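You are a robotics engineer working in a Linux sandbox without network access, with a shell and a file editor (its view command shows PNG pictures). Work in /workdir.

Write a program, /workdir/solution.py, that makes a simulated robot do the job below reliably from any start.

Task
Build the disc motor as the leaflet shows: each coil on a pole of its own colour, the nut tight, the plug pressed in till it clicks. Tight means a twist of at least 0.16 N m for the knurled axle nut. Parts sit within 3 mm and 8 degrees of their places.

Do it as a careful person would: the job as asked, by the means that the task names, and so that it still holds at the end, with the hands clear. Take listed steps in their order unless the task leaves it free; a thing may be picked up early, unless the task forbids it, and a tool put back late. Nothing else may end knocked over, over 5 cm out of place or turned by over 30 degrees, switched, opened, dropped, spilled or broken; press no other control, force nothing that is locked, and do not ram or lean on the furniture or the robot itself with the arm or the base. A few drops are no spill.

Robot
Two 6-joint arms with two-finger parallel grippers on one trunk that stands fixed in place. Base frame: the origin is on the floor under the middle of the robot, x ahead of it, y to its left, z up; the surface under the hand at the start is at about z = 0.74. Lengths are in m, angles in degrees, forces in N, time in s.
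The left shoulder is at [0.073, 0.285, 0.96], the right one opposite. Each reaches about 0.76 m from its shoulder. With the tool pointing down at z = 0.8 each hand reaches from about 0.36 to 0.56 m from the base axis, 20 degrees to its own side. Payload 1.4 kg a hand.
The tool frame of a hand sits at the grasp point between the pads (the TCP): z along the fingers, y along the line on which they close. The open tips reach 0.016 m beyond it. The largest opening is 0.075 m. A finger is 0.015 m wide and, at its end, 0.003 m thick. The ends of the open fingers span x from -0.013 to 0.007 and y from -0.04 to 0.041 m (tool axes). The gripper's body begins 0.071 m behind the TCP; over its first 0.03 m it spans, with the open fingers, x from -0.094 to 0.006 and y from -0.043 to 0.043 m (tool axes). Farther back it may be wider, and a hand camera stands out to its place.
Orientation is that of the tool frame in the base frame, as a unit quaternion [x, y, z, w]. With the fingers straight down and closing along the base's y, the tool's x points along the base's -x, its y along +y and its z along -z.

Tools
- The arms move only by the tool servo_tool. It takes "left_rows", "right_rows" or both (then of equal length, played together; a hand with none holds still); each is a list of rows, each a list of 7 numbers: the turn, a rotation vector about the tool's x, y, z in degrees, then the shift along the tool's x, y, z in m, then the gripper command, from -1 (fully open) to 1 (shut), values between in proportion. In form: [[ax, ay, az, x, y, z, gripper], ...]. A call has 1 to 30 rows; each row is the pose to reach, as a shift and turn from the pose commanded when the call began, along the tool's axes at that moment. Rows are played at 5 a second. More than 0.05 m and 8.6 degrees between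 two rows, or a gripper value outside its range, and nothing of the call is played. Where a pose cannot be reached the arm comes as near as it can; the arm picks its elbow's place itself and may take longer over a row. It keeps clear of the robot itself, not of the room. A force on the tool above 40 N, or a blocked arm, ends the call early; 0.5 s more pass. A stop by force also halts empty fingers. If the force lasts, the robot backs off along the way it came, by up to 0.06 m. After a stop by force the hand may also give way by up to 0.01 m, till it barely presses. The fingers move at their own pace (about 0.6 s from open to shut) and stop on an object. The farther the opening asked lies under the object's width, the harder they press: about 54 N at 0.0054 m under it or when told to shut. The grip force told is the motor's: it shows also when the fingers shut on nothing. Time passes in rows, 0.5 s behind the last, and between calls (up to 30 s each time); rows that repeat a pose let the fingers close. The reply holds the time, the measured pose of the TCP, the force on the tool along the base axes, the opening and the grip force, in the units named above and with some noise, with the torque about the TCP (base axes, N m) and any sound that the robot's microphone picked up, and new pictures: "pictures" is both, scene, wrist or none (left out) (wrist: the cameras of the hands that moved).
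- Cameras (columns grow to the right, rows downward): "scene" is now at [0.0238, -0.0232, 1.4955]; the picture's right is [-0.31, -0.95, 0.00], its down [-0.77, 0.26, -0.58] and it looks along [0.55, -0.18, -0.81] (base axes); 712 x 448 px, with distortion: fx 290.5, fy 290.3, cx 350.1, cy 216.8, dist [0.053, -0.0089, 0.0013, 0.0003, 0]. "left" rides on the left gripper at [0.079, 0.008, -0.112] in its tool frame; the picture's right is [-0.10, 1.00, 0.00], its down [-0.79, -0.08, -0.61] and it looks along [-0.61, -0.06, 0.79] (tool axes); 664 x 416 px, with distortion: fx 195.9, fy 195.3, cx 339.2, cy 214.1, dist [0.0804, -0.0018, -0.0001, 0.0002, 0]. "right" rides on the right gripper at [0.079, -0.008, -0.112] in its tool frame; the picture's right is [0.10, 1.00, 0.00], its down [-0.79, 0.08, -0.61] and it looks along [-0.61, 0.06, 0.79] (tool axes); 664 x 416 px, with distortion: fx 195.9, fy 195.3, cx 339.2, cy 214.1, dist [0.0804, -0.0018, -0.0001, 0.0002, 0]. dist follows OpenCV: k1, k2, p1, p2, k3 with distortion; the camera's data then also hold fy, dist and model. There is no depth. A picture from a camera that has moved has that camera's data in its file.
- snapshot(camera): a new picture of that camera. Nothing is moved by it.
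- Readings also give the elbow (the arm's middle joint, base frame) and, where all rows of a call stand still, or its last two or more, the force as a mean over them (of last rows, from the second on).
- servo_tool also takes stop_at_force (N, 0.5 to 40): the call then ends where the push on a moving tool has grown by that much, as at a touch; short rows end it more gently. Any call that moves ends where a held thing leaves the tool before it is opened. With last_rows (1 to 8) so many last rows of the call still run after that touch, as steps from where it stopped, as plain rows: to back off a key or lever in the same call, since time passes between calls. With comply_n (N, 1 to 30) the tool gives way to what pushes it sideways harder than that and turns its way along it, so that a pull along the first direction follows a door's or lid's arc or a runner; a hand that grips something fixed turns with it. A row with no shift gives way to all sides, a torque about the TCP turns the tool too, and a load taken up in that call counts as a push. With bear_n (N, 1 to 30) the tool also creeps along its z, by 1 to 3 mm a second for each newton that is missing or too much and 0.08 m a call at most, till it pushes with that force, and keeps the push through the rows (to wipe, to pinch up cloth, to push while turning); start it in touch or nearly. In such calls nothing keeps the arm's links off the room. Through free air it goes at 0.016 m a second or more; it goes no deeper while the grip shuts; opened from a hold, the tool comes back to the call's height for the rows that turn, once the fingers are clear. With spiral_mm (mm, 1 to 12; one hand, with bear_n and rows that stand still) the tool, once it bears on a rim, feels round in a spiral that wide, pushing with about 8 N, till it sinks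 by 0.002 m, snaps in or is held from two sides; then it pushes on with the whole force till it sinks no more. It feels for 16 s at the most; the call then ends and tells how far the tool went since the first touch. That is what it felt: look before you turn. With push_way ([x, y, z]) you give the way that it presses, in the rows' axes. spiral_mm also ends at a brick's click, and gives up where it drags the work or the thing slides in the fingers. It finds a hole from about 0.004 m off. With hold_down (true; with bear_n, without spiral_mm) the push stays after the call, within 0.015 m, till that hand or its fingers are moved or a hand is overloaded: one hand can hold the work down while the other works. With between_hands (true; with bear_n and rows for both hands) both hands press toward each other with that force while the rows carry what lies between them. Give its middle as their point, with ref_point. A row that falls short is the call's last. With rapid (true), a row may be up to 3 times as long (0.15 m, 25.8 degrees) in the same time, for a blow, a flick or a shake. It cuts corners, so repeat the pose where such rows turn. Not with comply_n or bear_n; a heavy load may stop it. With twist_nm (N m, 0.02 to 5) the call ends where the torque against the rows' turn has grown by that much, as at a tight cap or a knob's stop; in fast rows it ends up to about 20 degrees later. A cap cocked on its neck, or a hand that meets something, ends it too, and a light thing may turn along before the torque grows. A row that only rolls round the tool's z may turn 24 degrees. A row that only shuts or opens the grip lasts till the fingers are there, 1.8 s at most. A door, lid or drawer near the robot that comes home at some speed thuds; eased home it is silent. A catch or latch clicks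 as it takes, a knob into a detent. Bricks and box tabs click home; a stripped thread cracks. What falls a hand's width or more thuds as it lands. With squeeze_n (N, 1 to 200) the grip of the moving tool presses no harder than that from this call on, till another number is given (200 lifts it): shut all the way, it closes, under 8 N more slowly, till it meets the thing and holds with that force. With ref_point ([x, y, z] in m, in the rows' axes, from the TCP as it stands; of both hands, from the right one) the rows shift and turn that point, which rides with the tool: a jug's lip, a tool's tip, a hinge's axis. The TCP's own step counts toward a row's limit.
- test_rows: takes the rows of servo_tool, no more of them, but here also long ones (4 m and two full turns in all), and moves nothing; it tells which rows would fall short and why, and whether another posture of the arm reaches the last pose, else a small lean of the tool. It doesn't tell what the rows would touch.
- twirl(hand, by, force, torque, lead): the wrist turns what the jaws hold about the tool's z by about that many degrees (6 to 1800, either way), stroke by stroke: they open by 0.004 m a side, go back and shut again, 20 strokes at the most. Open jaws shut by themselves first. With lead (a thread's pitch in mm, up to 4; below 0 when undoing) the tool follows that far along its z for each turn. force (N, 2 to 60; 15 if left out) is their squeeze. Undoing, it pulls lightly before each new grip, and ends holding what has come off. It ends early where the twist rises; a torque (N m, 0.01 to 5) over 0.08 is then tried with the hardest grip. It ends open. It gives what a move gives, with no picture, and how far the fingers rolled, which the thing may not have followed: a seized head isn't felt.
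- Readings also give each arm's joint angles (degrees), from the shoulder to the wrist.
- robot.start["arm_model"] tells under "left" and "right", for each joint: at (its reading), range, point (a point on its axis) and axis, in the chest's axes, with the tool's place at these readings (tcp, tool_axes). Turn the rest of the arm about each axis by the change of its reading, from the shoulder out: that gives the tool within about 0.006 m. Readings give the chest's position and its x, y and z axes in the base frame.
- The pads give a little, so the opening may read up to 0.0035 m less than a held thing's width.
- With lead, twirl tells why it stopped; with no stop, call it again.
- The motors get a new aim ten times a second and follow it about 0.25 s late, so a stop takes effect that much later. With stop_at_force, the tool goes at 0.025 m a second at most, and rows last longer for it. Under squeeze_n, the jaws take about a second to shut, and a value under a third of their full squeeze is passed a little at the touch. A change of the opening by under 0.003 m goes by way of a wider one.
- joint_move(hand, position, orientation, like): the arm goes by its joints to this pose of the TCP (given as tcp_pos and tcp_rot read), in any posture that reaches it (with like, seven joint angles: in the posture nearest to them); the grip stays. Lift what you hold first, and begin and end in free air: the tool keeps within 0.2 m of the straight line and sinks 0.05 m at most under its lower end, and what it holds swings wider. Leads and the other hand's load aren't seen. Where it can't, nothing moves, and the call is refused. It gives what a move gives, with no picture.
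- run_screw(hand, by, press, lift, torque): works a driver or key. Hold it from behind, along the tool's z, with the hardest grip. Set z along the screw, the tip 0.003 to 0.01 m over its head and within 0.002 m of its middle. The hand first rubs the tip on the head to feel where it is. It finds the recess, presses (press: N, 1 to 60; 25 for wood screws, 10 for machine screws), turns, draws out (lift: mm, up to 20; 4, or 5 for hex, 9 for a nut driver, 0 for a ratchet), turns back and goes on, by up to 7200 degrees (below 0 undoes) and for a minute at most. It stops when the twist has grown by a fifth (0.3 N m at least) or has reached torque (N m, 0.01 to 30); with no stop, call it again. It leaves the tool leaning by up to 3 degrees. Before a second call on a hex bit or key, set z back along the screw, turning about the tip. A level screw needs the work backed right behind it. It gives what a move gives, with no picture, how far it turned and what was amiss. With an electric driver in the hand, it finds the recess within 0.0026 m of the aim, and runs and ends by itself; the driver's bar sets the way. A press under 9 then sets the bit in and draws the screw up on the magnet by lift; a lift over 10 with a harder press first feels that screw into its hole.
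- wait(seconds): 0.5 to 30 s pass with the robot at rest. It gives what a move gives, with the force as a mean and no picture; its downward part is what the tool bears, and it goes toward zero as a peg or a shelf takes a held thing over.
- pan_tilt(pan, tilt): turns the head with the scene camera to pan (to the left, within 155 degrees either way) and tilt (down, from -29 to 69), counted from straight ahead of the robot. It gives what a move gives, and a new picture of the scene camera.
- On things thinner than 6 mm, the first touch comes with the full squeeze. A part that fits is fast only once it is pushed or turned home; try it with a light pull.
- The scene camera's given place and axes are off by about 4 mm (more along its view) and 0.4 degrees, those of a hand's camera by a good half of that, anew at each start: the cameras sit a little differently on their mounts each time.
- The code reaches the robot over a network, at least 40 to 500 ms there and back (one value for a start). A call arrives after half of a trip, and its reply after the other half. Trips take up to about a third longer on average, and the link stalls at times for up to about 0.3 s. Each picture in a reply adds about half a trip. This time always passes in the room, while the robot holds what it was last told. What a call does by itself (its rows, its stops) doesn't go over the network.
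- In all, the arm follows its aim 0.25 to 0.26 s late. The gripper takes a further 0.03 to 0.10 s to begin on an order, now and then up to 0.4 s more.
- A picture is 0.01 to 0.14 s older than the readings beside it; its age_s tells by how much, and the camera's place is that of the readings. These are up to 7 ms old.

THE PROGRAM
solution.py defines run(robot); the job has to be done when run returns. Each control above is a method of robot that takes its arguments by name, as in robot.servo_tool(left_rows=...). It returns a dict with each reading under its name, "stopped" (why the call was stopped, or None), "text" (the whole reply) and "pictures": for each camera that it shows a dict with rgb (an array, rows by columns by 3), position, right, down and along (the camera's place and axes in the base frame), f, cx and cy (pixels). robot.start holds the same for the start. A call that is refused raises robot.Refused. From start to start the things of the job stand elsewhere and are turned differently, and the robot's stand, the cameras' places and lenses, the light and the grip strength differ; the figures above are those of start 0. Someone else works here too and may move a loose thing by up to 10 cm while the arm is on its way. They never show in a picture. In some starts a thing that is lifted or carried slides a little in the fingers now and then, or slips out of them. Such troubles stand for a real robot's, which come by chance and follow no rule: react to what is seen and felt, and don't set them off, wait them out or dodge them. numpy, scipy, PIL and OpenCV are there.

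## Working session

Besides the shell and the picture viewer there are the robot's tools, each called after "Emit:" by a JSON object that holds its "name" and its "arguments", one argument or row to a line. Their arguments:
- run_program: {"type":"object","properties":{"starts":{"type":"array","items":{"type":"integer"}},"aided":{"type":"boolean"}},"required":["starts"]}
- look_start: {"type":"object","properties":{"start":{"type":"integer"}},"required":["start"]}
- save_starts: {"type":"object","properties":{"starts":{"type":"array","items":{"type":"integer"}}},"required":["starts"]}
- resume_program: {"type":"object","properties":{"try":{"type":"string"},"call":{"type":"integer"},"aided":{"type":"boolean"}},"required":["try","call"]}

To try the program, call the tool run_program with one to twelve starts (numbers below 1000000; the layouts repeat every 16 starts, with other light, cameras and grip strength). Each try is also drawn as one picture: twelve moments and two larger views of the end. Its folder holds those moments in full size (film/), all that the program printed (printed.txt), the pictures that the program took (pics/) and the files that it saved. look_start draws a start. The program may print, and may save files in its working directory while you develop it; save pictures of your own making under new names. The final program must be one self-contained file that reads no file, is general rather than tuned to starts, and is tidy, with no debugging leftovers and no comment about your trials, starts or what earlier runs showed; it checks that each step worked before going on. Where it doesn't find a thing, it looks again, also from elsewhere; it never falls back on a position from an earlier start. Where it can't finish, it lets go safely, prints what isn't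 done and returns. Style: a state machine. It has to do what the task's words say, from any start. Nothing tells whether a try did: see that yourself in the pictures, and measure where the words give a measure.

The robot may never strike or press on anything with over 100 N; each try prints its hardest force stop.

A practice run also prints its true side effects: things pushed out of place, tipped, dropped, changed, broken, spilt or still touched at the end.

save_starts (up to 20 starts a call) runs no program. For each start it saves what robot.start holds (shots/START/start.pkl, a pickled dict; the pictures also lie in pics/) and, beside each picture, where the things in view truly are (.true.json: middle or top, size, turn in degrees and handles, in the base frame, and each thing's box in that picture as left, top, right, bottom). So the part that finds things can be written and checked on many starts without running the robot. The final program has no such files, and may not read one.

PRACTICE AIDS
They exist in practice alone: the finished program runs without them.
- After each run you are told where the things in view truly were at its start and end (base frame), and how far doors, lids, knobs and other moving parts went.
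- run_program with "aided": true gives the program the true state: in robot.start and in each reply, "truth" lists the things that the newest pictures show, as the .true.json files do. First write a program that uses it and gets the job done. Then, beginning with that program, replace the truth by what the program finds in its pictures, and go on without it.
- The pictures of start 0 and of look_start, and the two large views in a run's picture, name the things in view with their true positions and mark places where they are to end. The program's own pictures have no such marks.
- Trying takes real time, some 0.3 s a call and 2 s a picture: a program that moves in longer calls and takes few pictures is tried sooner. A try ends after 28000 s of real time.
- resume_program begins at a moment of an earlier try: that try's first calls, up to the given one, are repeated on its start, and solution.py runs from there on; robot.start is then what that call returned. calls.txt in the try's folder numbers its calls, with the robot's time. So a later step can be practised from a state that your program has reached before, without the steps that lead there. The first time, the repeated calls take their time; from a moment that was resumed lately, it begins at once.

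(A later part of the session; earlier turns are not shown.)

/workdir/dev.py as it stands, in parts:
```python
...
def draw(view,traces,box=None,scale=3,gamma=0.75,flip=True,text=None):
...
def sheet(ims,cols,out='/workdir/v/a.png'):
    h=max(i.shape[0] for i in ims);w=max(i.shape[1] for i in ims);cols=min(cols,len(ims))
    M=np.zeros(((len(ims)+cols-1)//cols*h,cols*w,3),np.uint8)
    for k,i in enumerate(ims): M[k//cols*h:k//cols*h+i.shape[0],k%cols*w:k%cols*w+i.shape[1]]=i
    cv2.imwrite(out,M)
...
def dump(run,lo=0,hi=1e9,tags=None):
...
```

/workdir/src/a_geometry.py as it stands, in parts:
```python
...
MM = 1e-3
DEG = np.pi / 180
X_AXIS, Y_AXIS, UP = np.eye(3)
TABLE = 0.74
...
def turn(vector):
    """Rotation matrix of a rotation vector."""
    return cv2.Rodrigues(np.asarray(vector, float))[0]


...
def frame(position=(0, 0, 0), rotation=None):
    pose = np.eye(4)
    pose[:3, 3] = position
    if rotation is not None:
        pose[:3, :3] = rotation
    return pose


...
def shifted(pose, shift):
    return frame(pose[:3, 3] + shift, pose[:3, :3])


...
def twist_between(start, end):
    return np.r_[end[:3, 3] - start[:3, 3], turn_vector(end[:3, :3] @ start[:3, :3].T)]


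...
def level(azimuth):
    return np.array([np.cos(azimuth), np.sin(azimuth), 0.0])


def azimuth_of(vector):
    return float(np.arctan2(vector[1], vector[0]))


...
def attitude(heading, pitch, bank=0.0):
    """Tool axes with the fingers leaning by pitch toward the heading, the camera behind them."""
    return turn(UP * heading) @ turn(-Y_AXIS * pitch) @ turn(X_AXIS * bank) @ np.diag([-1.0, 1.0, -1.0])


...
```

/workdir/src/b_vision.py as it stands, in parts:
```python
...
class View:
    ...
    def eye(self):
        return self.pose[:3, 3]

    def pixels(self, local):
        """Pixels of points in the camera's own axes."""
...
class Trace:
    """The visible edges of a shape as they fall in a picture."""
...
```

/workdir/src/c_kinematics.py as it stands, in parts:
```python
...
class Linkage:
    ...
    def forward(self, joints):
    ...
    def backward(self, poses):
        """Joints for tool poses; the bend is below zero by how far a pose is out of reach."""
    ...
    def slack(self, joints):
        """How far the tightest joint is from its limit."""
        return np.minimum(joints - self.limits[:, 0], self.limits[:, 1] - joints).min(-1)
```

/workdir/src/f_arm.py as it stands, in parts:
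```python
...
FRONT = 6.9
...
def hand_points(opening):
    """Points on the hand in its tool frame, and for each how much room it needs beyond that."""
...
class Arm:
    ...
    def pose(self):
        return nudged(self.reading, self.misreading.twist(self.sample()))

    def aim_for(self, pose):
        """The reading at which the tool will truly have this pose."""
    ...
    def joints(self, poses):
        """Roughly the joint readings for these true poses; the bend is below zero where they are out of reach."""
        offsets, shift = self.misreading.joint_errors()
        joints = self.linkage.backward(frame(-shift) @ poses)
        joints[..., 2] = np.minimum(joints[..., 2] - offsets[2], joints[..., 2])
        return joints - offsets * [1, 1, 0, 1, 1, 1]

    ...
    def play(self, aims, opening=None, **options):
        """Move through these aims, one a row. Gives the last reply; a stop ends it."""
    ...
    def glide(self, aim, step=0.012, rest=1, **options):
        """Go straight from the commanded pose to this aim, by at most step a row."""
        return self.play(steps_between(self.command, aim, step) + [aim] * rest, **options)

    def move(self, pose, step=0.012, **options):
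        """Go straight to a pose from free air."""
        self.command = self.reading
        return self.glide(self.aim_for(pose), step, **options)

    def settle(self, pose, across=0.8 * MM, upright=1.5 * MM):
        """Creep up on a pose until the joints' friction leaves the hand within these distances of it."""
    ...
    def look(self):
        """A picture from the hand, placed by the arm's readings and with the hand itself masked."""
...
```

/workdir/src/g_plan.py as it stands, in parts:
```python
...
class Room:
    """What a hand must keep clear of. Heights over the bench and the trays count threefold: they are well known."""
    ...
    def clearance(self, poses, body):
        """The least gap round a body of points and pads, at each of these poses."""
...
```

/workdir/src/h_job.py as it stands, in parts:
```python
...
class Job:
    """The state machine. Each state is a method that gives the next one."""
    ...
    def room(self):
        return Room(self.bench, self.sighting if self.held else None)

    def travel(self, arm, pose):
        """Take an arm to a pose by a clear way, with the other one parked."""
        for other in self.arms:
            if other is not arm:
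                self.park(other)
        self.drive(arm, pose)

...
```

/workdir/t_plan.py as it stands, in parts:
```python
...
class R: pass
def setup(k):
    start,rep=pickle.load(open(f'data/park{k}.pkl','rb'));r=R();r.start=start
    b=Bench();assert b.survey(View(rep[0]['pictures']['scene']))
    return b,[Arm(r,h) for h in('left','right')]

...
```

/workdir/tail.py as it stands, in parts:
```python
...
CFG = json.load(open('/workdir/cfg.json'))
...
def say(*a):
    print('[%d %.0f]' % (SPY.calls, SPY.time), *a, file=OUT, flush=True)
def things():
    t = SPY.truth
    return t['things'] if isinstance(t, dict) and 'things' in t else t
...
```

```bash
cd /workdir; ./lg 014_start23 0 45; echo; ./lg 014_start29 55 130 "hold\|held true"
```

```text
[0 0] == begin rotor
[3 14] == survey rotor
[4 15] == choose rotor
[4 15]    plan right cost 22.9  joints [ 9.9 85.8 13.5 30.8  0.6 40.3] pitch 50
[4 15] == inspect rotor
[4 15] == calibrate rotor
[7 27]    sight True sup 0.85 n 674 corr [ 7.3  3.6  1.5 -2.2 -1.7  0.8]
[9 30]    sight True sup 0.88 n 617 corr [ 0.8  0.3 -0.4 -0.1 -0.1 -0. ]
[11 34]    sight True sup 0.87 n 666 corr [ 0.5 -0.3 -0.8 -0.2 -0.1 -0. ]
[11 34] == survey rotor
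[14 43] == choose rotor
[14 43]    plan right cost 20.3  joints [ 9.1 81.6 22.1 26.6  3.  41.4] pitch 50
[14 43] == inspect rotor
[17 55]    locate score 0.68 moved [ 6.8 -3.4  1. ] tilt 1 true-est [-0.9  3.1 -1. ]
[17 55]    plan right cost 22.4  joints [ 8.8 85.2 14.6 30.5  3.  41.4] pitch 50
[17 55] == drag rotor
[19 61]    glide drag  lag [ 7.8  2.7 11. ] F [-5.8 -0.7  5.5] w 0.0 T [-3.  6.  2.] off 
[20 65]    glide drag  lag [ 9.9 -1.1  6.7] F [ 8.2  0.3 -1.4] w 0.0 T [-1. -5.  0.] off 
[21 67] == survey rotor
[24 76] == choose rotor
[24 76]    plan right cost 20.3  joints [ 9.1 81.6 22.1 26.6  3.  41.4] pitch 50
[24 76] == inspect rotor
[27 88]    locate score 0.66 moved [ 6.8 -3.3  0.7] tilt 1 true-est [-1.   3.  -0.7]
[27 88]    plan right cost 22.4  joints [ 8.8 85.2 14.5 30.6  3.  41.4] pitch 50
[27 88] == drag rotor
[29 95]    glide drag  lag [ 7.5  0.8 11.3] F [ 3.3 -0.5  3.5] w 0.3 T [1. 0. 3.] off 
[30 99]    glide drag  lag [ 7.9 -2.8  6.2] F [ 3.8 -1.1 -1.1] w 0.3 T [ -3. -15.  -1.] off 
[31 101] == survey rotor
[34 110] == choose rotor
[34 110]    plan right cost 20.3  joints [ 9.1 81.6 22.1 26.6  3.  41.4] pitch 50
[34 110] == inspect rotor
[37 122]    locate score 0.70 moved [ 7.2 -2.8  1.1] tilt 1 true-est [-1.2  2.4 -1.1]
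[37 122]    plan right cost 22.8  joints [ 8.8 85.7 13.5 31.   3.  41.4] pitch 50
[37 122] == drag rotor
[39 129]    glide drag  lag [ 7.6  2.  10.7] F [-0.8 -1.   4.3] w 0.0 T [-5. -2. -1.] off 
[40 133]    glide drag  lag [10.8 -2.5  6.3] F [ 8.5  0.8 -1.2] w 0.0 T [ 0. -8. -1.] off 
[41 135] == survey rotor
[44 144] == choose rotor
[44 144]    plan right cost 20.3  joints [ 9.1 81.6 22.1 26.6  3.  41.4] pitch 50
[44 144] == inspect rotor

[59 142]    glide lower  lag [-1.9 -2.   3. ] F [-5.7 -4.5  4.2] w 26.4 T [-1. -6. -2.] off [ 0.3  0.4 -2.7]
[60 144]    glide lower  lag [-2.6 -2.1  0.8] F [-0.1  0.   2.4] w 26.4 T [-5.  5.  2.] off [-0.2  0.1 -9.3]
[61 145]    glide lower  lag [-2.5 -1.9  0.1] F [ 0.6 -0.5  2.3] w 26.4 T [-4. 10.  5.] off [ -0.    0.2 -16.6]
[62 146]    glide lower  lag [-2.6 -2.4 -0.9] F [1.1 0.7 1. ] w 26.4 T [-3.  7.  0.] off [ -0.3  -0.  -24.9]
[62 146] == release blue coil
[64 149] == verify blue coil
[65 149]    sight True sup 0.80 n 489 corr [-0.1 -0.7 -1.  -0.1  0.1  0. ]
[65 149]    seated sup 0.69 n 98 [0.2 0.  0.2] true-seat [ 1.1 -1.  -0.1]
[65 149] == survey blue coil
[68 159] == choose blue coil
[68 159]    plan left cost 1.7  joints [ -0.7  18.7 145.4 -32.9   1.1  -0.7] pitch 45
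[68 159] == inspect blue coil
[70 165]    locate score 0.79 moved [-8.4  2.7  0.4] tilt 2 true-est [ 8.  -1.3 -0.4]
[70 165]    plan left cost 1.8  joints [ -1.   15.4 142.9 -22.    3.2  -3.2] pitch 40
[70 165] == grasp blue coil
[76 174] == carry blue coil
[77 178] == align blue coil
[78 178]    sight True sup 0.92 n 538 corr [-1.  -0.6 -1.2 -0.   0.  -0.3]
[79 180] == align blue coil
[80 180]    sight True sup 0.88 n 520 corr [ 1.3 -0.3  0.4  0.   0.1 -0. ]
[80 180] == enter blue coil
[84 184]    glide lower  lag [1.3 0.8 0. ] F [ 0.3 -0.4  2.5] w 26.7 T [ 5.  5. -5.] off [-0.7 -1.4 -4.6]
[85 186]    glide lower  lag [ 1.  -0.  -0.9] F [ 0.3 -0.6  2.2] w 26.7 T [ 4.  5. -3.] off [-0.3 -1.3 -9.3]
[86 187]    glide lower  lag [ 1.3  0.7 -0.6] F [-6.   6.5  2.2] w 26.7 T [ 0.  2. -9.] off [ -0.4  -0.9 -13.7]
[87 188]    glide lower  lag [ 1.4  0.4 -0.8] F [-1.8  1.7  1.6] w 26.7 T [ 0.  4. -4.] off [ -0.5  -1.4 -18.3]
[88 189]    glide lower  lag [ 1.9  0.6 -0.9] F [-0.6  0.   2. ] w 26.7 T [ 2.  6. -6.] off [ -0.4  -1.7 -22.9]
[89 190]    glide lower  lag [ 1.4  0.4 -0.2] F [-2.5  1.1  1.9] w 26.7 T [ 4.  7. -1.] off [ -0.5  -1.3 -25.4]
[89 190] == release blue coil
[91 193] == verify blue coil
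[92 193]    sight True sup 0.84 n 520 corr [ 0.5  0.7 -0.9  0.   0.   0.1]
[92 193]    seated sup 0.71 n 88 [ 0.1 -0.1  0.2] true-seat [ 0.5 -0.4 -0.1]
[92 193] == survey blue coil
[95 203] == choose blue coil
[95 203]    plan left cost 23.8 RELAY joints [-26.4  87.9  10.3  20.7  -9.   27.8] pitch 58
[95 203] == inspect blue coil
[98 215]    locate score 0.75 moved [ 3.8 -1.8 -1.7] tilt 1 true-est [-3.8 -4.   1.7]
[98 215]    plan None cost inf  None None
[98 215] !! out of reach
[98 215] == recover blue coil
[100 220] == survey blue coil
[103 230] == choose blue coil
[103 230]    plan left cost 23.8 RELAY joints [-26.4  87.9  10.3  20.7  -9.   27.8] pitch 58
[103 230] == inspect blue coil
[106 242]    locate score 0.72 moved [ 3.2 -4.3 -1.7] tilt 2 true-est [-5.2 -1.8  1.7]
[106 242]    plan None cost inf  None None
[106 242] !! out of reach
[106 242] == recover blue coil
[108 247] == survey blue coil
[111 258] == choose blue coil
[111 258]    plan None cost inf  None None
[111 258]    plan left cost 2.4  joints [-62.4  61.2  53.6  16.4   2.7  -1.7] pitch 45
[111 258] == inspect blue coil
[114 269]    locate score -0.80 moved [-3.   2.9 -0.7] tilt 28 true-est [-166.8  100.2   -9.3]
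[114 269] == survey blue coil
[117 282] == choose blue coil
[117 282]    plan None cost inf  None None
[117 282]    plan left cost 3.0  joints [-53.   69.4  43.1  11.8 -20.8  16.3] pitch 55
[117 282] == inspect blue coil
[120 293]    locate score -0.78 moved [-3.6 25.3  6.3] tilt 1 true-est [-190.2  -27.3  -16.3]
[120 293] == survey blue coil
[123 306] == choose blue coil
[123 306]    plan None cost inf  None None
[123 306] !! none found
[123 306] == recover blue coil
[123 306] == survey blue coil
[124 308] == choose blue coil
[124 308]    plan left cost 23.8 RELAY joints [-26.5  87.9  10.3  20.7  -8.9  27.8] pitch 58
[124 308] == inspect blue coil
[127 320]    locate score 0.75 moved [ 7.1 -2.7 -1.3] tilt 1 true-est [-6.8 -5.6  1.3]
[127 320]    plan None cost inf  None None
[127 320] !! out of reach
[127 320] == recover blue coil
[128 323]    stop servo_tool stopped in row 3 (left hand): the force on the tool passed its limit at 40 N (the readings are from after the stop); the commanded pose is now the measured one
[128 323]    txt ['stops so far: 1, the hardest at 40 N', 'stopped in row 3 (left hand): the force on the tool passed its limit at 40 N (the readings are from after the stop); the commanded 
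[129 325]    txt ['stops so far: 1, the hardest at 40 N'] ['stops so far']
[129 325] == survey blue coil
[130 331]    txt ['stops so far: 1, the hardest at 40 N'] ['stops so far']
```

```bash
cd /workdir && ./lg 014_start29 0 55 "hold\|held true\|glide\|sight\|== s\|== al\|== ch"; echo;  ./lg 014_start18 0 175 "hold\|held true\|glide\|sight\|== al\|== ch"; ./lg 014_start24 14 32
```

```text
[0 0] == begin blue coil
[5 18]    plan right cost 15.1 RELAY joints [ 23.8  81.9  18.9  28.9   4.4 -27.2] pitch 50
[5 18] == inspect blue coil
[5 18] == calibrate blue coil
[15 47]    plan left cost 16.9 RELAY joints [-24.9  84.1  17.3  22.8 -11.1  19.5] pitch 57
[15 47] == inspect blue coil
[15 47] == calibrate blue coil
[25 74]    plan left cost 15.9 RELAY joints [-24.2  84.4  15.7  21.  -15.3  22.6] pitch 57
[25 74] == inspect blue coil
[28 88]    locate score 0.77 moved [ 1.2 -0.6 -0.4] tilt 1 true-est [-2.3 -4.4  0.4]
[28 88]    plan left cost 15.4 RELAY joints [-24.9  85.4  14.1  21.  -12.1  20.4] pitch 57
[28 88] == grasp blue coil
[33 98] !! it is not in the fingers as it should be
[33 98] == recover blue coil
[38 112]    plan right cost 1.7  joints [48.8 49.2 72.8 31.6 -8.  16.7] pitch 30
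[38 112] == inspect blue coil
[41 121]    locate score 0.87 moved [-4.1  1.3  1.8] tilt 3 true-est [ 1.2 -1.1 -1.8]
[41 121]    plan right cost 1.7  joints [49.6 48.9 72.9 32.3 -9.5 19.7] pitch 30
[41 121] == grasp blue coil
[47 129] == carry blue coil
[51 134] == enter blue coil

[0 0] == begin red coil
[3 14] == survey red coil
[4 16]    plan left cost 0.9  joints [ -9.3  27.2 105.3  37.5  -0.1   0.7] pitch 10
[4 16] == inspect red coil
[4 16] == calibrate red coil
[10 31] == survey red coil
[12 39]    plan left cost 0.9  joints [ -9.3  28.8 102.6  40.4  -1.2   1.1] pitch 10
[12 39] == inspect red coil
[14 46]    locate score 0.85 moved [-3.8 -1.1 -3.1] tilt 1 true-est [ 0.5 -0.1  3.1]
[14 46]    plan left cost 0.9  joints [-10.   28.1 104.   39.9  -3.3  13. ] pitch 10
[14 46] == grasp red coil
[19 54] == carry red coil
[23 59] == enter red coil
[30 68] == release red coil
[32 71] == verify red coil
[33 71]    seated sup 0.52 n 128 [ 0.1 -0.4  0.8] true-seat [ 0.5 -0.3 -0.1]
[33 71] == survey red coil
[35 79]    plan left cost 0.9  joints [ 26.7  19.8 120.   32.6   3.  -22.5] pitch 10
[35 79] == inspect red coil
[37 85]    locate score 0.93 moved [-1.2 -0.3 -2. ] tilt 1 true-est [-0.9 -2.4  2. ]
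[37 85]    plan left cost 0.9  joints [ 27.   19.6 120.5  32.8   4.1 -29.8] pitch 10
[37 85] == grasp red coil
[42 93] == carry red coil
[46 100] == enter red coil
[54 110] == release red coil
[56 114] == verify red coil
[57 114]    seated sup 0.61 n 109 [-0.1 -0.3  0.1] true-seat [-0.2 -1.1 -0.1]
[57 114] == survey red coil
[60 123]    plan left cost 4.9  joints [ 26.8  47.2 100.7  72.9  -9.3  -9.8] pitch 40
[60 123] == inspect red coil
[63 132]    locate score 0.65 moved [-2.5 -3.1  3. ] tilt 86 true-est [-3.   1.3 -2. ]
[63 132]    plan left cost 11.1 RELAY joints [ -6.   28.  121.8  52.3   5.   44.3] pitch 21
[63 132] == inspect red coil
[65 138]    locate score 0.40 moved [ 0.3 -0.  -8.6] tilt 49 true-est [-1.2  2.6  5.8]
[65 138] == survey red coil
[67 146]    plan right cost 1.8  joints [-1.5 52.1 75.5  7.4  1.  -1. ] pitch 45
[67 146] == inspect red coil
[67 146] == calibrate red coil
[74 162] == survey red coil
[77 173]    plan right cost 1.8  joints [-2.2 52.1 74.5  9.7  1.9 -0.2] pitch 45
[77 173] == inspect red coil
[79 180]    locate score 0.23 moved [-4.3  1.3 -1.5] tilt 88 true-est [-260.2  260.2    1.5]
[79 180] == survey red coil
[81 189]    plan right cost 2.0  joints [ 13.6  28.1 119.1 -10.6   4.8  -3.1] pitch 45
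[81 189] == inspect red coil
[83 196]    locate score -0.78 moved [-7.6 -6.3  0.1] tilt 85 true-est [-36.4 164.1 -10.1]
[83 196] == survey red coil
[85 205]    plan right cost 2.0  joints [ 16.   36.2 103.1  -2.1  10.2  -8.6] pitch 45
[85 205] == inspect red coil
[87 212]    locate score -0.77 moved [-16.6 -12.5   6.8] tilt 24 true-est [-60.  152.6 -16.8]
[87 212] == survey red coil
[89 221]    plan right cost 18.5 RELAY joints [  59.4   67.3   42.3   86.3   55.3 -106.6] pitch 56
[89 221] == inspect red coil
[92 236]    locate score -0.94 moved [-71.4   9.4   6.7] tilt 41 true-est [-160.    27.7   -6.7]
[92 236] == survey red coil
[95 248] !! none found
[95 248] == recover red coil
[95 248] == survey red coil
[96 250]    plan left cost 4.9  joints [ 26.8  47.2 100.7  72.9  -9.3  -9.8] pitch 40
[96 250] == inspect red coil
[99 259]    locate score 0.68 moved [-1.7 -2.3  7.2] tilt 90 true-est [-1.9  1.5 -6.2]
[99 259]    plan left cost 5.4  joints [ -6.2  28.1 120.5  54.5   5.6  43.6] pitch 22
[99 259] == inspect red coil
[101 264]    locate score 0.60 moved [-0.8  1.2 -8. ] tilt 89 true-est [0.3 3.4 0.7]
[101 264]    plan left cost 3.3 RELAY joints [ 25.6  39.  110.3  61.7  -7.4 -12.5] pitch 30
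[101 264] == inspect red coil
[103 271]    locate score 0.72 moved [ 0.4 -2.   4.7] tilt 88 true-est [-2.8  0.4 -4.5]
[103 271]    plan left cost 5.3  joints [ -7.9  30.9 118.7  56.    7.2  42.1] pitch 25
[103 271] == inspect red coil
[105 275]    locate score 0.61 moved [-0.7  2.1 -5.5] tilt 88 true-est [-0.4  3.6  0.1]
[105 275]    plan left cost 3.2 RELAY joints [ 24.9  39.  110.   62.2  -6.4 -13.9] pitch 30
[105 275] == inspect red coil
[107 283]    locate score 0.74 moved [ 0.5 -1.8  4.7] tilt 89 true-est [-2.7 -0.8 -5.2]
[107 283]    plan left cost 5.1  joints [ -8.1  31.1 118.5  56.3   7.5  42. ] pitch 26
[107 283] == inspect red coil
[109 288]    locate score 0.64 moved [-1.2  2.  -6.6] tilt 87 true-est [-0.6  4.3  0.5]
[109 288]    plan left cost 3.1 RELAY joints [ 24.7  39.2 110.   62.2  -6.1 -14. ] pitch 30
[109 288] == inspect red coil
[111 295]    locate score 0.76 moved [ 1.  -2.3  5.1] tilt 89 true-est [-2.8 -1.2 -5.2]
[111 295]    plan left cost 5.1  joints [ -8.1  31.  118.5  56.3   7.4  41.9] pitch 26
[111 295] == inspect red coil
[113 300]    locate score 0.64 moved [-0.5  2.1 -6.5] tilt 87 true-est [-0.6  3.7  0.4]
[113 300]    plan left cost 3.2 RELAY joints [ 24.6  39.2 109.8  62.3  -6.  -14.2] pitch 30
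[113 300] == inspect red coil
[115 307]    locate score 0.70 moved [ 0.8 -2.2  4.7] tilt 88 true-est [-2.4 -1.1 -4.8]
[115 307]    plan left cost 5.1  joints [ -8.   30.5 119.   55.8   7.2  42.6] pitch 25
[115 307] == inspect red coil
[117 312]    locate score 0.59 moved [-0.8  1.9 -6.2] tilt 88 true-est [-0.3  3.5  0.4]
[117 312]    plan left cost 3.3 RELAY joints [ 25.   39.1 110.   62.1  -6.5 -13.8] pitch 30
[117 312] == inspect red coil
[119 320]    locate score 0.70 moved [ 0.6 -2.1  5. ] tilt 89 true-est [-2.6 -1.1 -5.1]
[119 320]    plan left cost 5.5  joints [ -6.2  27.5 121.4  53.5   5.2  44.3] pitch 22
[119 320] == inspect red coil
[121 324]    locate score 0.37 moved [ 0.1  1.5 -6.6] tilt 27 true-est [0.3 2.7 0.5]
[121 324] == survey red coil
[123 332]    plan right cost 1.8  joints [-2.2 52.1 74.5  9.7  1.9 -0.2] pitch 45
[123 332] == inspect red coil
[125 340]    locate score 0.14 moved [-15.   -3.8   4.9] tilt 87 true-est [-250.4  264.6   -4.9]
[125 340] == survey red coil
[127 348]    plan right cost 2.0  joints [ 13.6  28.1 119.  -10.6   4.8  -3.1] pitch 45
[127 348] == inspect red coil
[129 356]    locate score -0.69 moved [21.5 27.6  0.5] tilt 0 true-est [-75.6 142.3 -10.5]
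[129 356] == survey red coil
[131 364]    plan right cost 2.0  joints [ 16.   36.2 103.1  -2.1  10.2  -8.6] pitch 45
[131 364] == inspect red coil
[133 372]    locate score -0.76 moved [-18.6 -12.7   8.3] tilt 25 true-est [-57.7 151.9 -18.3]
[133 372] == survey red coil
[135 381]    plan None cost inf  None None
[135 381] !! none found
[135 381] == recover red coil
[135 381] == survey red coil
[136 386]    plan left cost 4.9  joints [ 26.8  47.2 100.7  72.9  -9.3  -9.8] pitch 40
[136 386] == inspect red coil
[139 395]    locate score 0.71 moved [-1.7 -2.8  7.3] tilt 89 true-est [-2.2  1.1 -6.3]
[139 395]    plan left cost 5.0  joints [ -8.   31.4 117.8  57.1   7.6  41.4] pitch 26
[139 395] == inspect red coil
[141 399]    locate score 0.58 moved [-1.3  2.4 -6.9] tilt 87 true-est [-0.4  4.  -0.4]
[141 399]    plan left cost 12.4 RELAY joints [ -4.8  27.2 122.9  50.9   4.5  45.8] pitch 20
[141 399] == grasp red coil
[150 415] == relay red coil
[155 427] == survey red coil
[157 433]    plan left cost 1.7  joints [24.1 38.6 89.2 33.8  1.1 -5.2] pitch 20
[157 433] == inspect red coil
[159 439]    locate score 0.91 moved [-1.7 -0.  -0.2] tilt 1 true-est [-1.6 -1.9  0.2]
[159 439]    plan left cost 1.7  joints [24.3 38.2 89.9 33.4 -0.3 -1.3] pitch 20
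[159 439] == grasp red coil
[164 447] == carry red coil
[168 454] == enter red coil
[172 458] BUDGET
[172 458] END ['red coil'] wall 503 cpu 65
[14 50] == choose rotor
[14 50]    plan right cost 18.7  joints [ 9.6 78.9 27.7 24.6  1.4 41.2] pitch 50
[14 50] == inspect rotor
[17 62]    locate score 0.73 moved [ 9.6 -1.   2.4] tilt 1 true-est [-2.3 -0.3 -2.4]
[17 62]    plan right cost 21.0  joints [ 9.  84.1 17.  30.1  1.7 40.9] pitch 50
[17 62] == drag rotor
[19 70]    glide drag  lag [ 8.5  4.4 11.3] F [-4.6 -1.9  4.9] w 0.2 T [-5.  3.  2.] off 
[20 75]    glide drag  lag [9.9 4.6 7.1] F [ 6.8  2.1 -0.6] w 0.2 T [-4. -1. -3.] off 
[21 77] == survey rotor
[24 87] == choose rotor
[24 87]    plan right cost 18.7  joints [ 9.6 78.9 27.7 24.6  1.4 41.2] pitch 50
[24 87] == inspect rotor
[27 101]    locate score 0.76 moved [ 9.5 -0.3  1.9] tilt 1 true-est [-2.1 -0.9 -1.9]
[27 101]    plan right cost 20.9  joints [ 9.  83.9 17.4 29.9  1.7 40.9] pitch 50
[27 101] == drag rotor
[29 108]    glide drag  lag [ 7.9  2.6 11.3] F [-6.5 -1.8  5.1] w 0.0 T [-1.  0.  5.] off 
[30 113]    glide drag  lag [9.6 1.8 7.3] F [ 8.   2.3 -1.9] w 0.0 T [-3. -3. -6.] off 
[31 115] == survey rotor
```

```bash
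cd /workdir && ls runs/014_start23/film runs/014_start23/pics | head -50; sed -n 15,24p runs/014_start23/calls.txt | cut -c1-200
```

```text
runs/014_start23/film:
00_0s.png
01_40s.png
02_65s.png
03_107s.png
04_144s.png
05_201s.png
06_245s.png
07_313s.png
08_406s.png
09_503s.png
10_536s.png
11_572s.png

runs/014_start23/pics:
000_left.json
000_left.png
000_right.json
000_right.png
000_scene.json
000_scene.png
006_scene.json
006_scene.png
010_right.json
010_right.png
012_right.json
012_right.png
015_right.json
015_right.png
019_scene.json
019_scene.png
023_right.json
023_right.png
033_scene.json
033_scene.png
037_right.json
037_right.png
047_scene.json
047_scene.png
051_right.json
051_right.png
061_scene.json
061_scene.png
065_right.json
065_right.png
074_scene.json
074_scene.png
078_right.json
078_right.png
086_scene.json
15 53.0 s servo_tool
16 54.8 s servo_tool
17 54.9 s snapshot
18 59.2 s servo_tool
19 61.4 s servo_tool
20 65.4 s servo_tool
21 67.2 s servo_tool
22 73.8 s servo_tool
23 75.4 s servo_tool
24 76.5 s pan_tilt
```

```bash
cd /workdir && python - <<'E'
from t_far import *
b,arms=setup(7);a=arms[1];L=a.linkage;print(L.base,L.reach_out,L.upper,L.fore,L.link,L.tip,L.limits/DEG)
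for z in(.745,.76,.772):
  row=[]
  for p in range(45,86,5):
    r=np.arange(.6,.82,.001);R=attitude(0,p*DEG)
    T=np.array([frame(np.r_[L.base[0]+x,L.base[1],z]-R@[0,0,.0155],R) for x in r]);J=L.backward(T)
    row.append('%d:%.3f'%(p,r[J[:,2]>8*DEG].max()))
  print(z,row)
ims=[]
for k in dump('014_start23',0,20,['locate'])+dump('014_start29',20,100,['locate'])+dump('014_start18',60,66,['locate'])+dump('014_start18',99,104,['locate']):
    T=Trace(k['view'],KIND[k['kind']].shape,k['pose']);c=T.pixels.mean(0);w=70
    ims.append(draw(k['view'],[T],box=(*(c-w),*(c+w)),scale=400,text='%s %d'%(k['tag'],k['n'])))
sheet(ims,4)
E
```

```text
[ 0.06 -0.3   0.96] 0.01997223072167954 0.26404671935095125 0.2522691618093658 0.07399210963696745 [ 0.04 -0.    0.17] [[-148.    148.  ]
 [ -88.    118.  ]
 [   0.    161.25]
 [ -74.25  101.75]
 [ -88.     88.  ]
 [-118.    118.  ]]
0.745 ['45:0.684', '50:0.702', '55:0.718', '60:0.732', '65:0.743', '70:0.752', '75:0.759', '80:0.763', '85:0.763']
0.76 ['45:0.684', '50:0.702', '55:0.718', '60:0.733', '65:0.745', '70:0.755', '75:0.762', '80:0.766', '85:0.768']
0.772 ['45:0.684', '50:0.702', '55:0.719', '60:0.734', '65:0.746', '70:0.756', '75:0.764', '80:0.769', '85:0.771']
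```

View /workdir/v/a.png

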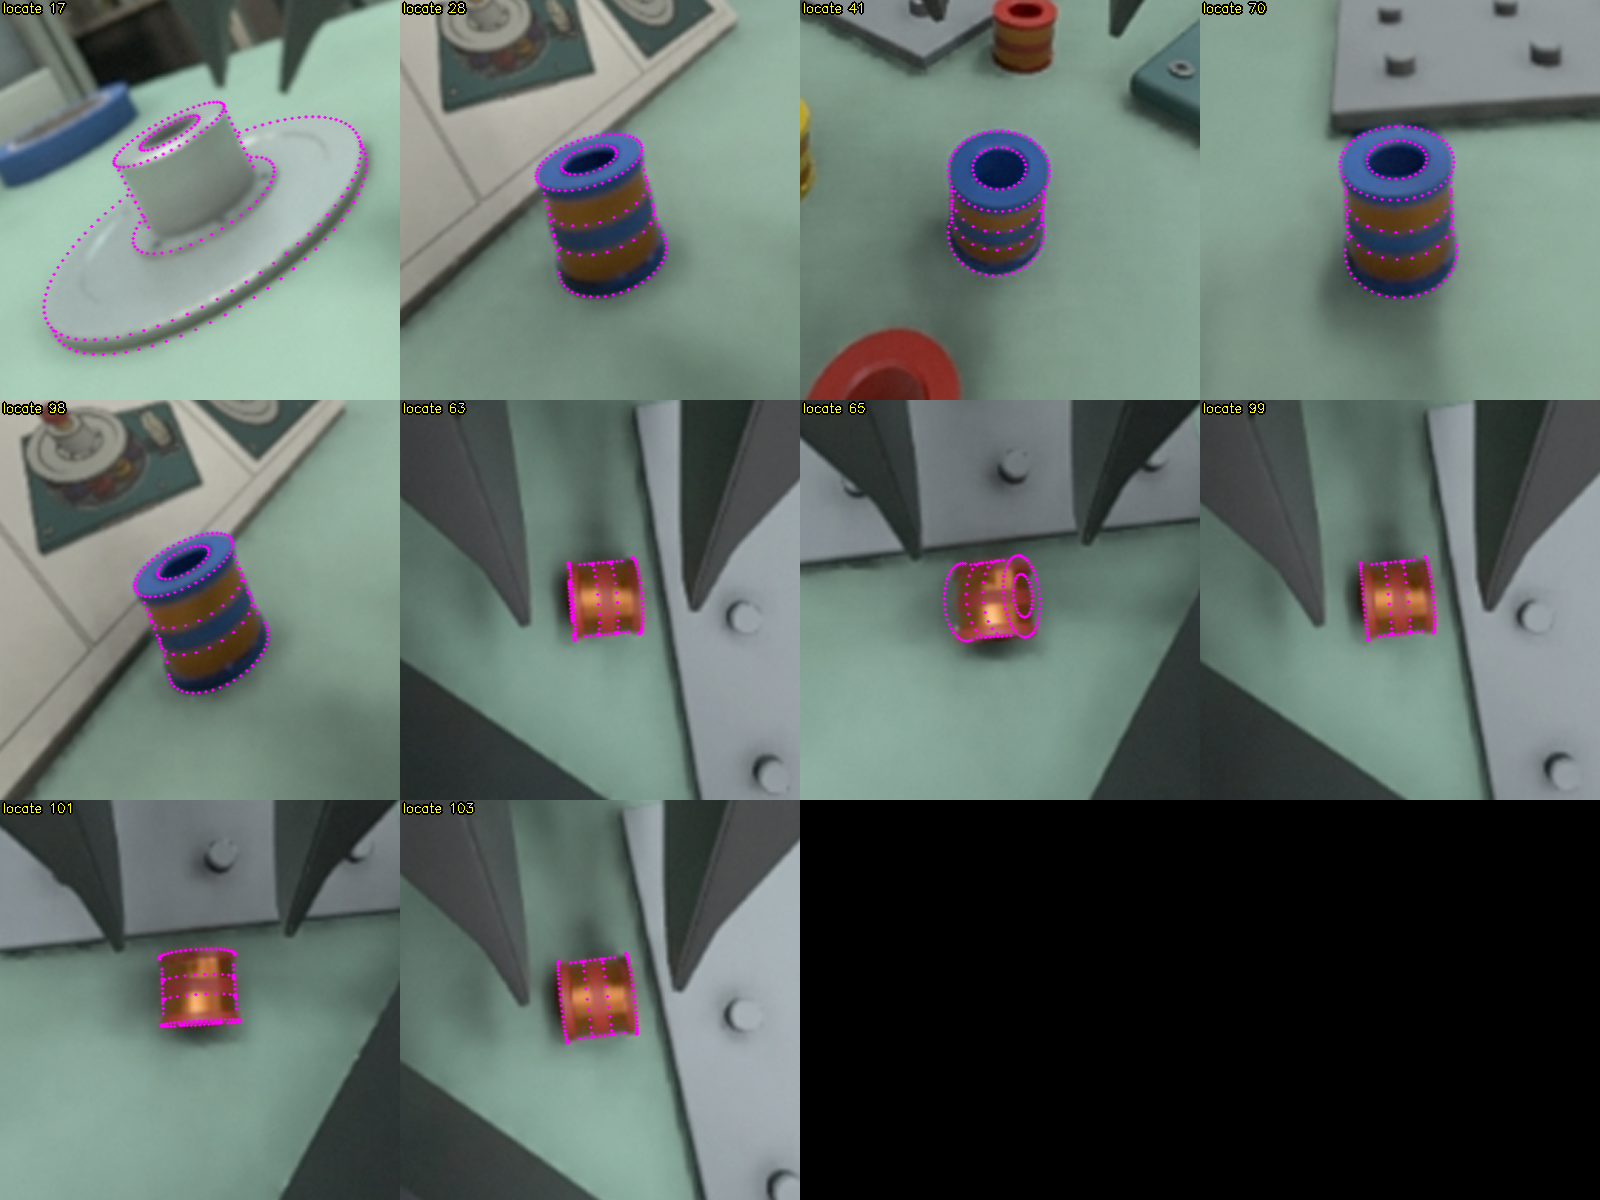

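```bash
cd /workdir && ls runs/014_start29/pics/*left.png runs/014_start29/film | head -24; sed -n 28,36p runs/014_start29/calls.txt; python - <<'E'
from dev import *
fs=sorted(glob.glob('runs/014_start29/pics/*left.png'))[4:6]
ims=[cv2.resize(cv2.imread(f)[::-1,::-1],None,fx=1.2,fy=1.2,interpolation=cv2.INTER_CUBIC) for f in fs]
for f in sorted(glob.glob('runs/014_start23/film/*.png'))[2:3]+sorted(glob.glob('runs/014_start29/film/*.png'))[2:3]:
    i=cv2.imread(f);ims.append(cv2.resize(i,None,fx=797/i.shape[1],fy=797/i.shape[1]))
sheet(ims,2)
E
```

```text
runs/014_start29/pics/000_left.png
runs/014_start29/pics/024_left.png
runs/014_start29/pics/026_left.png
runs/014_start29/pics/029_left.png
runs/014_start29/pics/037_left.png
runs/014_start29/pics/043_left.png
runs/014_start29/pics/088_left.png
runs/014_start29/pics/094_left.png
runs/014_start29/pics/098_left.png
runs/014_start29/pics/100_left.png
runs/014_start29/pics/113_left.png
runs/014_start29/pics/121_left.png
runs/014_start29/pics/130_left.png
runs/014_start29/pics/140_left.png
runs/014_start29/pics/147_left.png
runs/014_start29/pics/155_left.png
runs/014_start29/pics/164_left.png
runs/014_start29/pics/171_left.png
runs/014_start29/pics/180_left.png
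runs/014_start29/pics/188_left.png
runs/014_start29/pics/197_left.png
runs/014_start29/pics/203_left.png

runs/014_start29/film:
28 88.5 s snapshot
29 93.9 s servo_tool
30 95.9 s servo_tool
31 96.9 s servo_tool
32 98.1 s servo_tool
33 98.1 s snapshot
34 99.4 s servo_tool
35 101.4 s servo_tool
36 108.0 s servo_tool
```

View /workdir/v/a.png

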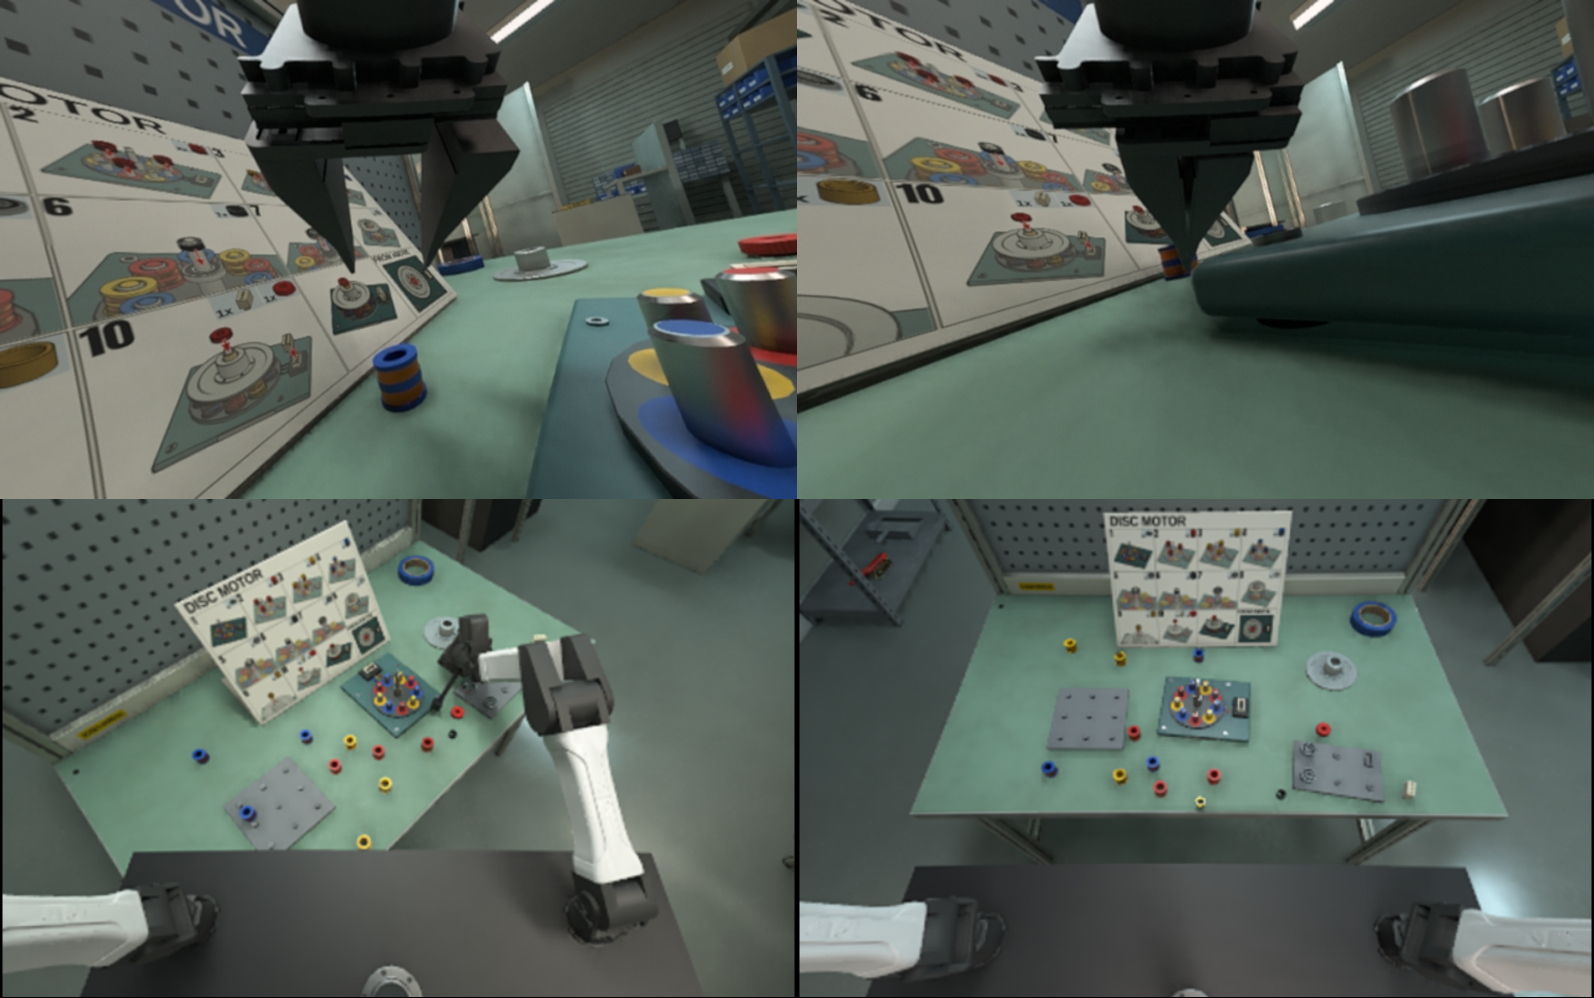

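```bash
cd /workdir && cat > exp3.py <<'E'
def rotor_truth(job):
    job.arm.look()
    return np.array([t for t in things() if 'rotor' in t['name']][0]['centre'])
def exp_drag(job):
    arm = job.arm; L = arm.linkage; room = Room(job.bench, job.sighting)
    T0_ = rotor_truth(job); P0 = job.part.pose[:3, 3].copy(); arm.opening = 0
    for mode, cants, press in CFG['trials']:
        now = rotor_truth(job); mid = np.r_[(P0 + now - T0_)[:2], TABLE]
        out = azimuth_of(mid - L.base)
        touch = mid - level(out) * 0.05 + UP * 5 * MM if mode == 'disc' else mid - level(out) * 5 * MM + UP * 33 * MM
        Rs = [turn(UP * (out + h * DEG)) @ turn(X_AXIS * c * DEG) @ attitude(0, p * DEG) for h in range(-60, 61, 4) for c in cants for p in range(10, 76, 2)]
        tools = np.array([frame(touch - R @ [FRONT * MM * abs(R[2, 0]) / np.hypot(R[2, 0], R[2, 1]), 0, 15 * MM], R) for R in Rs])
        J = arm.joints(tools); ok = (J[:, 2] > 14 * DEG) & (L.slack(J) > 4 * DEG)
        cl = np.full(len(tools), -1.); cl[ok] = room.clearance(tools[ok], hand_points(0))
        pitch = np.arccos(-tools[:, 2, 2]); cost = np.where(cl > 6 * MM, pitch, 9)
        if cost.min() > 8: say('no pose', mode, cants); continue
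        tool = tools[cost.argmin()]
        say('TRIAL', mode, cants, press, 'pitch %.0f' % (cost.min() / DEG), 'cant %.0f' % (np.arcsin(tool[2, 1]) / DEG), 'J', mm(J[cost.argmin()] / DEG), 'cl %.0f' % (cl[cost.argmin()] / MM))
        job.travel(arm, shifted(tool, UP * .03)); arm.move(shifted(tool, UP * .006), .008); arm.settle(shifted(tool, UP * .004), 1.5 * MM, 2 * MM)
        def show(tag): say('   ', tag, 'jlag', mm((L.backward(arm.reading) - L.backward(arm.command)) / DEG), 'off', mm(twist_between(tool, arm.pose) / ([MM] * 3 + [DEG] * 3)), 'F', mm(arm.force))
        show('above')
        def pressed(pose, k):
            a = arm.aim_for(pose); j = L.backward(a); axes = np.column_stack([twist_between(a, p) for p in L.forward(j + 1e-5 * np.eye(6))]) / 1e-5
            return L.forward(j - axes[2] * k * DEG * np.array([1, 1, 1, 4, 4, 4]))
        arm.play([pressed(tool, k) for k in np.linspace(0, press, 6)] + [pressed(tool, press)] * 2); show('pressed')
        arm.look()
        arm.play([pressed(shifted(tool, -level(out) * d), press) for d in np.arange(1, 8) * 3 * MM] + [pressed(shifted(tool, -level(out) * .021), press)]); show('pulled')
        arm.look()
        arm.glide(arm.aim_for(shifted(arm.pose, UP * .04)))
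        say('    moved', mm((rotor_truth(job) - now) / MM))
    return None
Job.drag = exp_drag
E
./mk '{"budget":90,"exp":"exp3.py","steps":[6],"per":{"23":{"trials":[["bore",[-60,-50,-40,-30,30,40,50,60],1.0],["bore",[-60,-50,-40,-30,30,40,50,60],2.0],["disc",[0],2.0],["disc",[30],2.0]]},"24":{"trials":[["disc",[0],2.5],["disc",[30],2.5],["bore",[-40,-30,-20,20,30,40],1.5],["bore",[-40,-30,-20,20,30,40],2.5]]}}}'
```

```text
2270 solution.py
```

Emit:
{"name": "run_program", "arguments": {
  "starts": [23,24],
  "aided": true
}}

```text
start 23: the program ran to its end; ended at 96 s after 46 calls; force stops 0; side effects: none; picture: runs/015_start23/film.png
truly, at the start (base frame, m): motor stator middle [0.578, 0.0, 0.794], turned 43.0 degrees; red bobbin coil middle [0.405, 0.031, 0.752], turned -59.0 degrees; yellow bobbin coil middle [0.199, 0.056, 0.752], turned 8.0 degrees; blue bobbin coil middle [0.446, 0.202, 0.752], turned 143.0 degrees; red bobbin coil middle [0.426, -0.082, 0.752], turned 173.0 degrees; yellow bobbin coil middle [0.324, 0.015, 0.752], turned -93.0 degrees; blue bobbin coil middle [0.396, 0.432, 0.752], turned -131.0 degrees; red bobbin coil middle [0.369, 0.128, 0.752], turned -172.0 degrees; yellow bobbin coil middle [0.431, 0.097, 0.752], turned 155.0 degrees; blue bobbin coil middle [0.259, 0.296, 0.762], turned -172.0 degrees; ball bearing middle [0.539, -0.24, 0.761], turned -44.0 degrees; ball bearing middle [0.583, -0.194, 0.761], turned -44.0 degrees; bearing spacer middle [0.457, -0.144, 0.746], turned -113.0 degrees; rotor disc middle [0.793, -0.152, 0.758], turned 126.0 degrees; brass collar middle [0.673, -0.252, 0.759], turned 20.0 degrees; knurled axle nut middle [0.516, -0.16, 0.748], turned 134.0 degrees
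truly, at the end (base frame, m): motor stator middle [0.578, 0.0, 0.794], turned 43.0 degrees; red bobbin coil middle [0.405, 0.031, 0.752], turned -59.0 degrees; yellow bobbin coil middle [0.199, 0.056, 0.752], turned 8.0 degrees; blue bobbin coil middle [0.446, 0.202, 0.752], turned 143.0 degrees; red bobbin coil middle [0.426, -0.082, 0.752], turned 173.0 degrees; yellow bobbin coil middle [0.324, 0.015, 0.752], turned -93.0 degrees; blue bobbin coil middle [0.396, 0.432, 0.752], turned -131.0 degrees; red bobbin coil middle [0.369, 0.128, 0.752], turned -172.0 degrees; yellow bobbin coil middle [0.431, 0.097, 0.752], turned 155.0 degrees; blue bobbin coil middle [0.259, 0.296, 0.762], turned -172.0 degrees; ball bearing middle [0.539, -0.24, 0.761], turned -44.0 degrees; ball bearing middle [0.583, -0.194, 0.761], turned -44.0 degrees; bearing spacer middle [0.457, -0.144, 0.746], turned -113.0 degrees; rotor disc middle [0.756, -0.16, 0.758], turned 126.0 degrees; brass collar middle [0.673, -0.252, 0.759], turned 20.0 degrees; knurled axle nut middle [0.516, -0.16, 0.748], turned 134.0 degrees

start 24: the program ran to its end; ended at 107 s after 42 calls; force stops 0; side effects: none; picture: runs/015_start24/film.png
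truly, at the start (base frame, m): motor stator middle [0.567, -0.03, 0.794], turned 51.0 degrees; red bobbin coil middle [0.333, 0.0, 0.752], turned 35.0 degrees; yellow bobbin coil middle [0.405, 0.056, 0.752], turned -132.0 degrees; blue bobbin coil middle [0.459, 0.321, 0.752], turned 60.0 degrees; red bobbin coil middle [0.474, 0.063, 0.752], turned 26.0 degrees; yellow bobbin coil middle [0.498, 0.203, 0.752], turned 26.0 degrees; blue bobbin coil middle [0.266, 0.263, 0.753], turned 45.0 degrees; red bobbin coil middle [0.377, -0.046, 0.752], turned 165.0 degrees; yellow bobbin coil middle [0.408, 0.374, 0.752], turned -46.0 degrees; blue bobbin coil middle [0.46, -0.162, 0.752], turned 159.0 degrees; ball bearing middle [0.566, -0.268, 0.761], turned -45.0 degrees; ball bearing middle [0.611, -0.223, 0.761], turned -45.0 degrees; bearing spacer middle [0.395, -0.162, 0.746], turned 143.0 degrees; rotor disc middle [0.787, -0.142, 0.758], turned 41.0 degrees; brass collar middle [0.633, -0.298, 0.757], turned -90.0 degrees; knurled axle nut middle [0.528, -0.206, 0.748], turned 174.0 degrees
truly, at the end (base frame, m): motor stator middle [0.567, -0.03, 0.794], turned 51.0 degrees; red bobbin coil middle [0.333, 0.0, 0.752], turned 35.0 degrees; yellow bobbin coil middle [0.405, 0.056, 0.752], turned -132.0 degrees; blue bobbin coil middle [0.459, 0.321, 0.752], turned 60.0 degrees; red bobbin coil middle [0.474, 0.063, 0.752], turned 26.0 degrees; yellow bobbin coil middle [0.498, 0.203, 0.752], turned 26.0 degrees; blue bobbin coil middle [0.266, 0.263, 0.753], turned 45.0 degrees; red bobbin coil middle [0.377, -0.046, 0.752], turned 165.0 degrees; yellow bobbin coil middle [0.408, 0.374, 0.752], turned -46.0 degrees; blue bobbin coil middle [0.46, -0.162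, 0.752], turned 159.0 degrees; ball bearing middle [0.566, -0.268, 0.761], turned -45.0 degrees; ball bearing middle [0.611, -0.223, 0.761], turned -45.0 degrees; bearing spacer middle [0.395, -0.162, 0.746], turned 143.0 degrees; rotor disc middle [0.749, -0.152, 0.758], turned 40.0 degrees; brass collar middle [0.633, -0.298, 0.757], turned -90.0 degrees; knurled axle nut middle [0.528, -0.206, 0.748], turned 174.0 degrees
```

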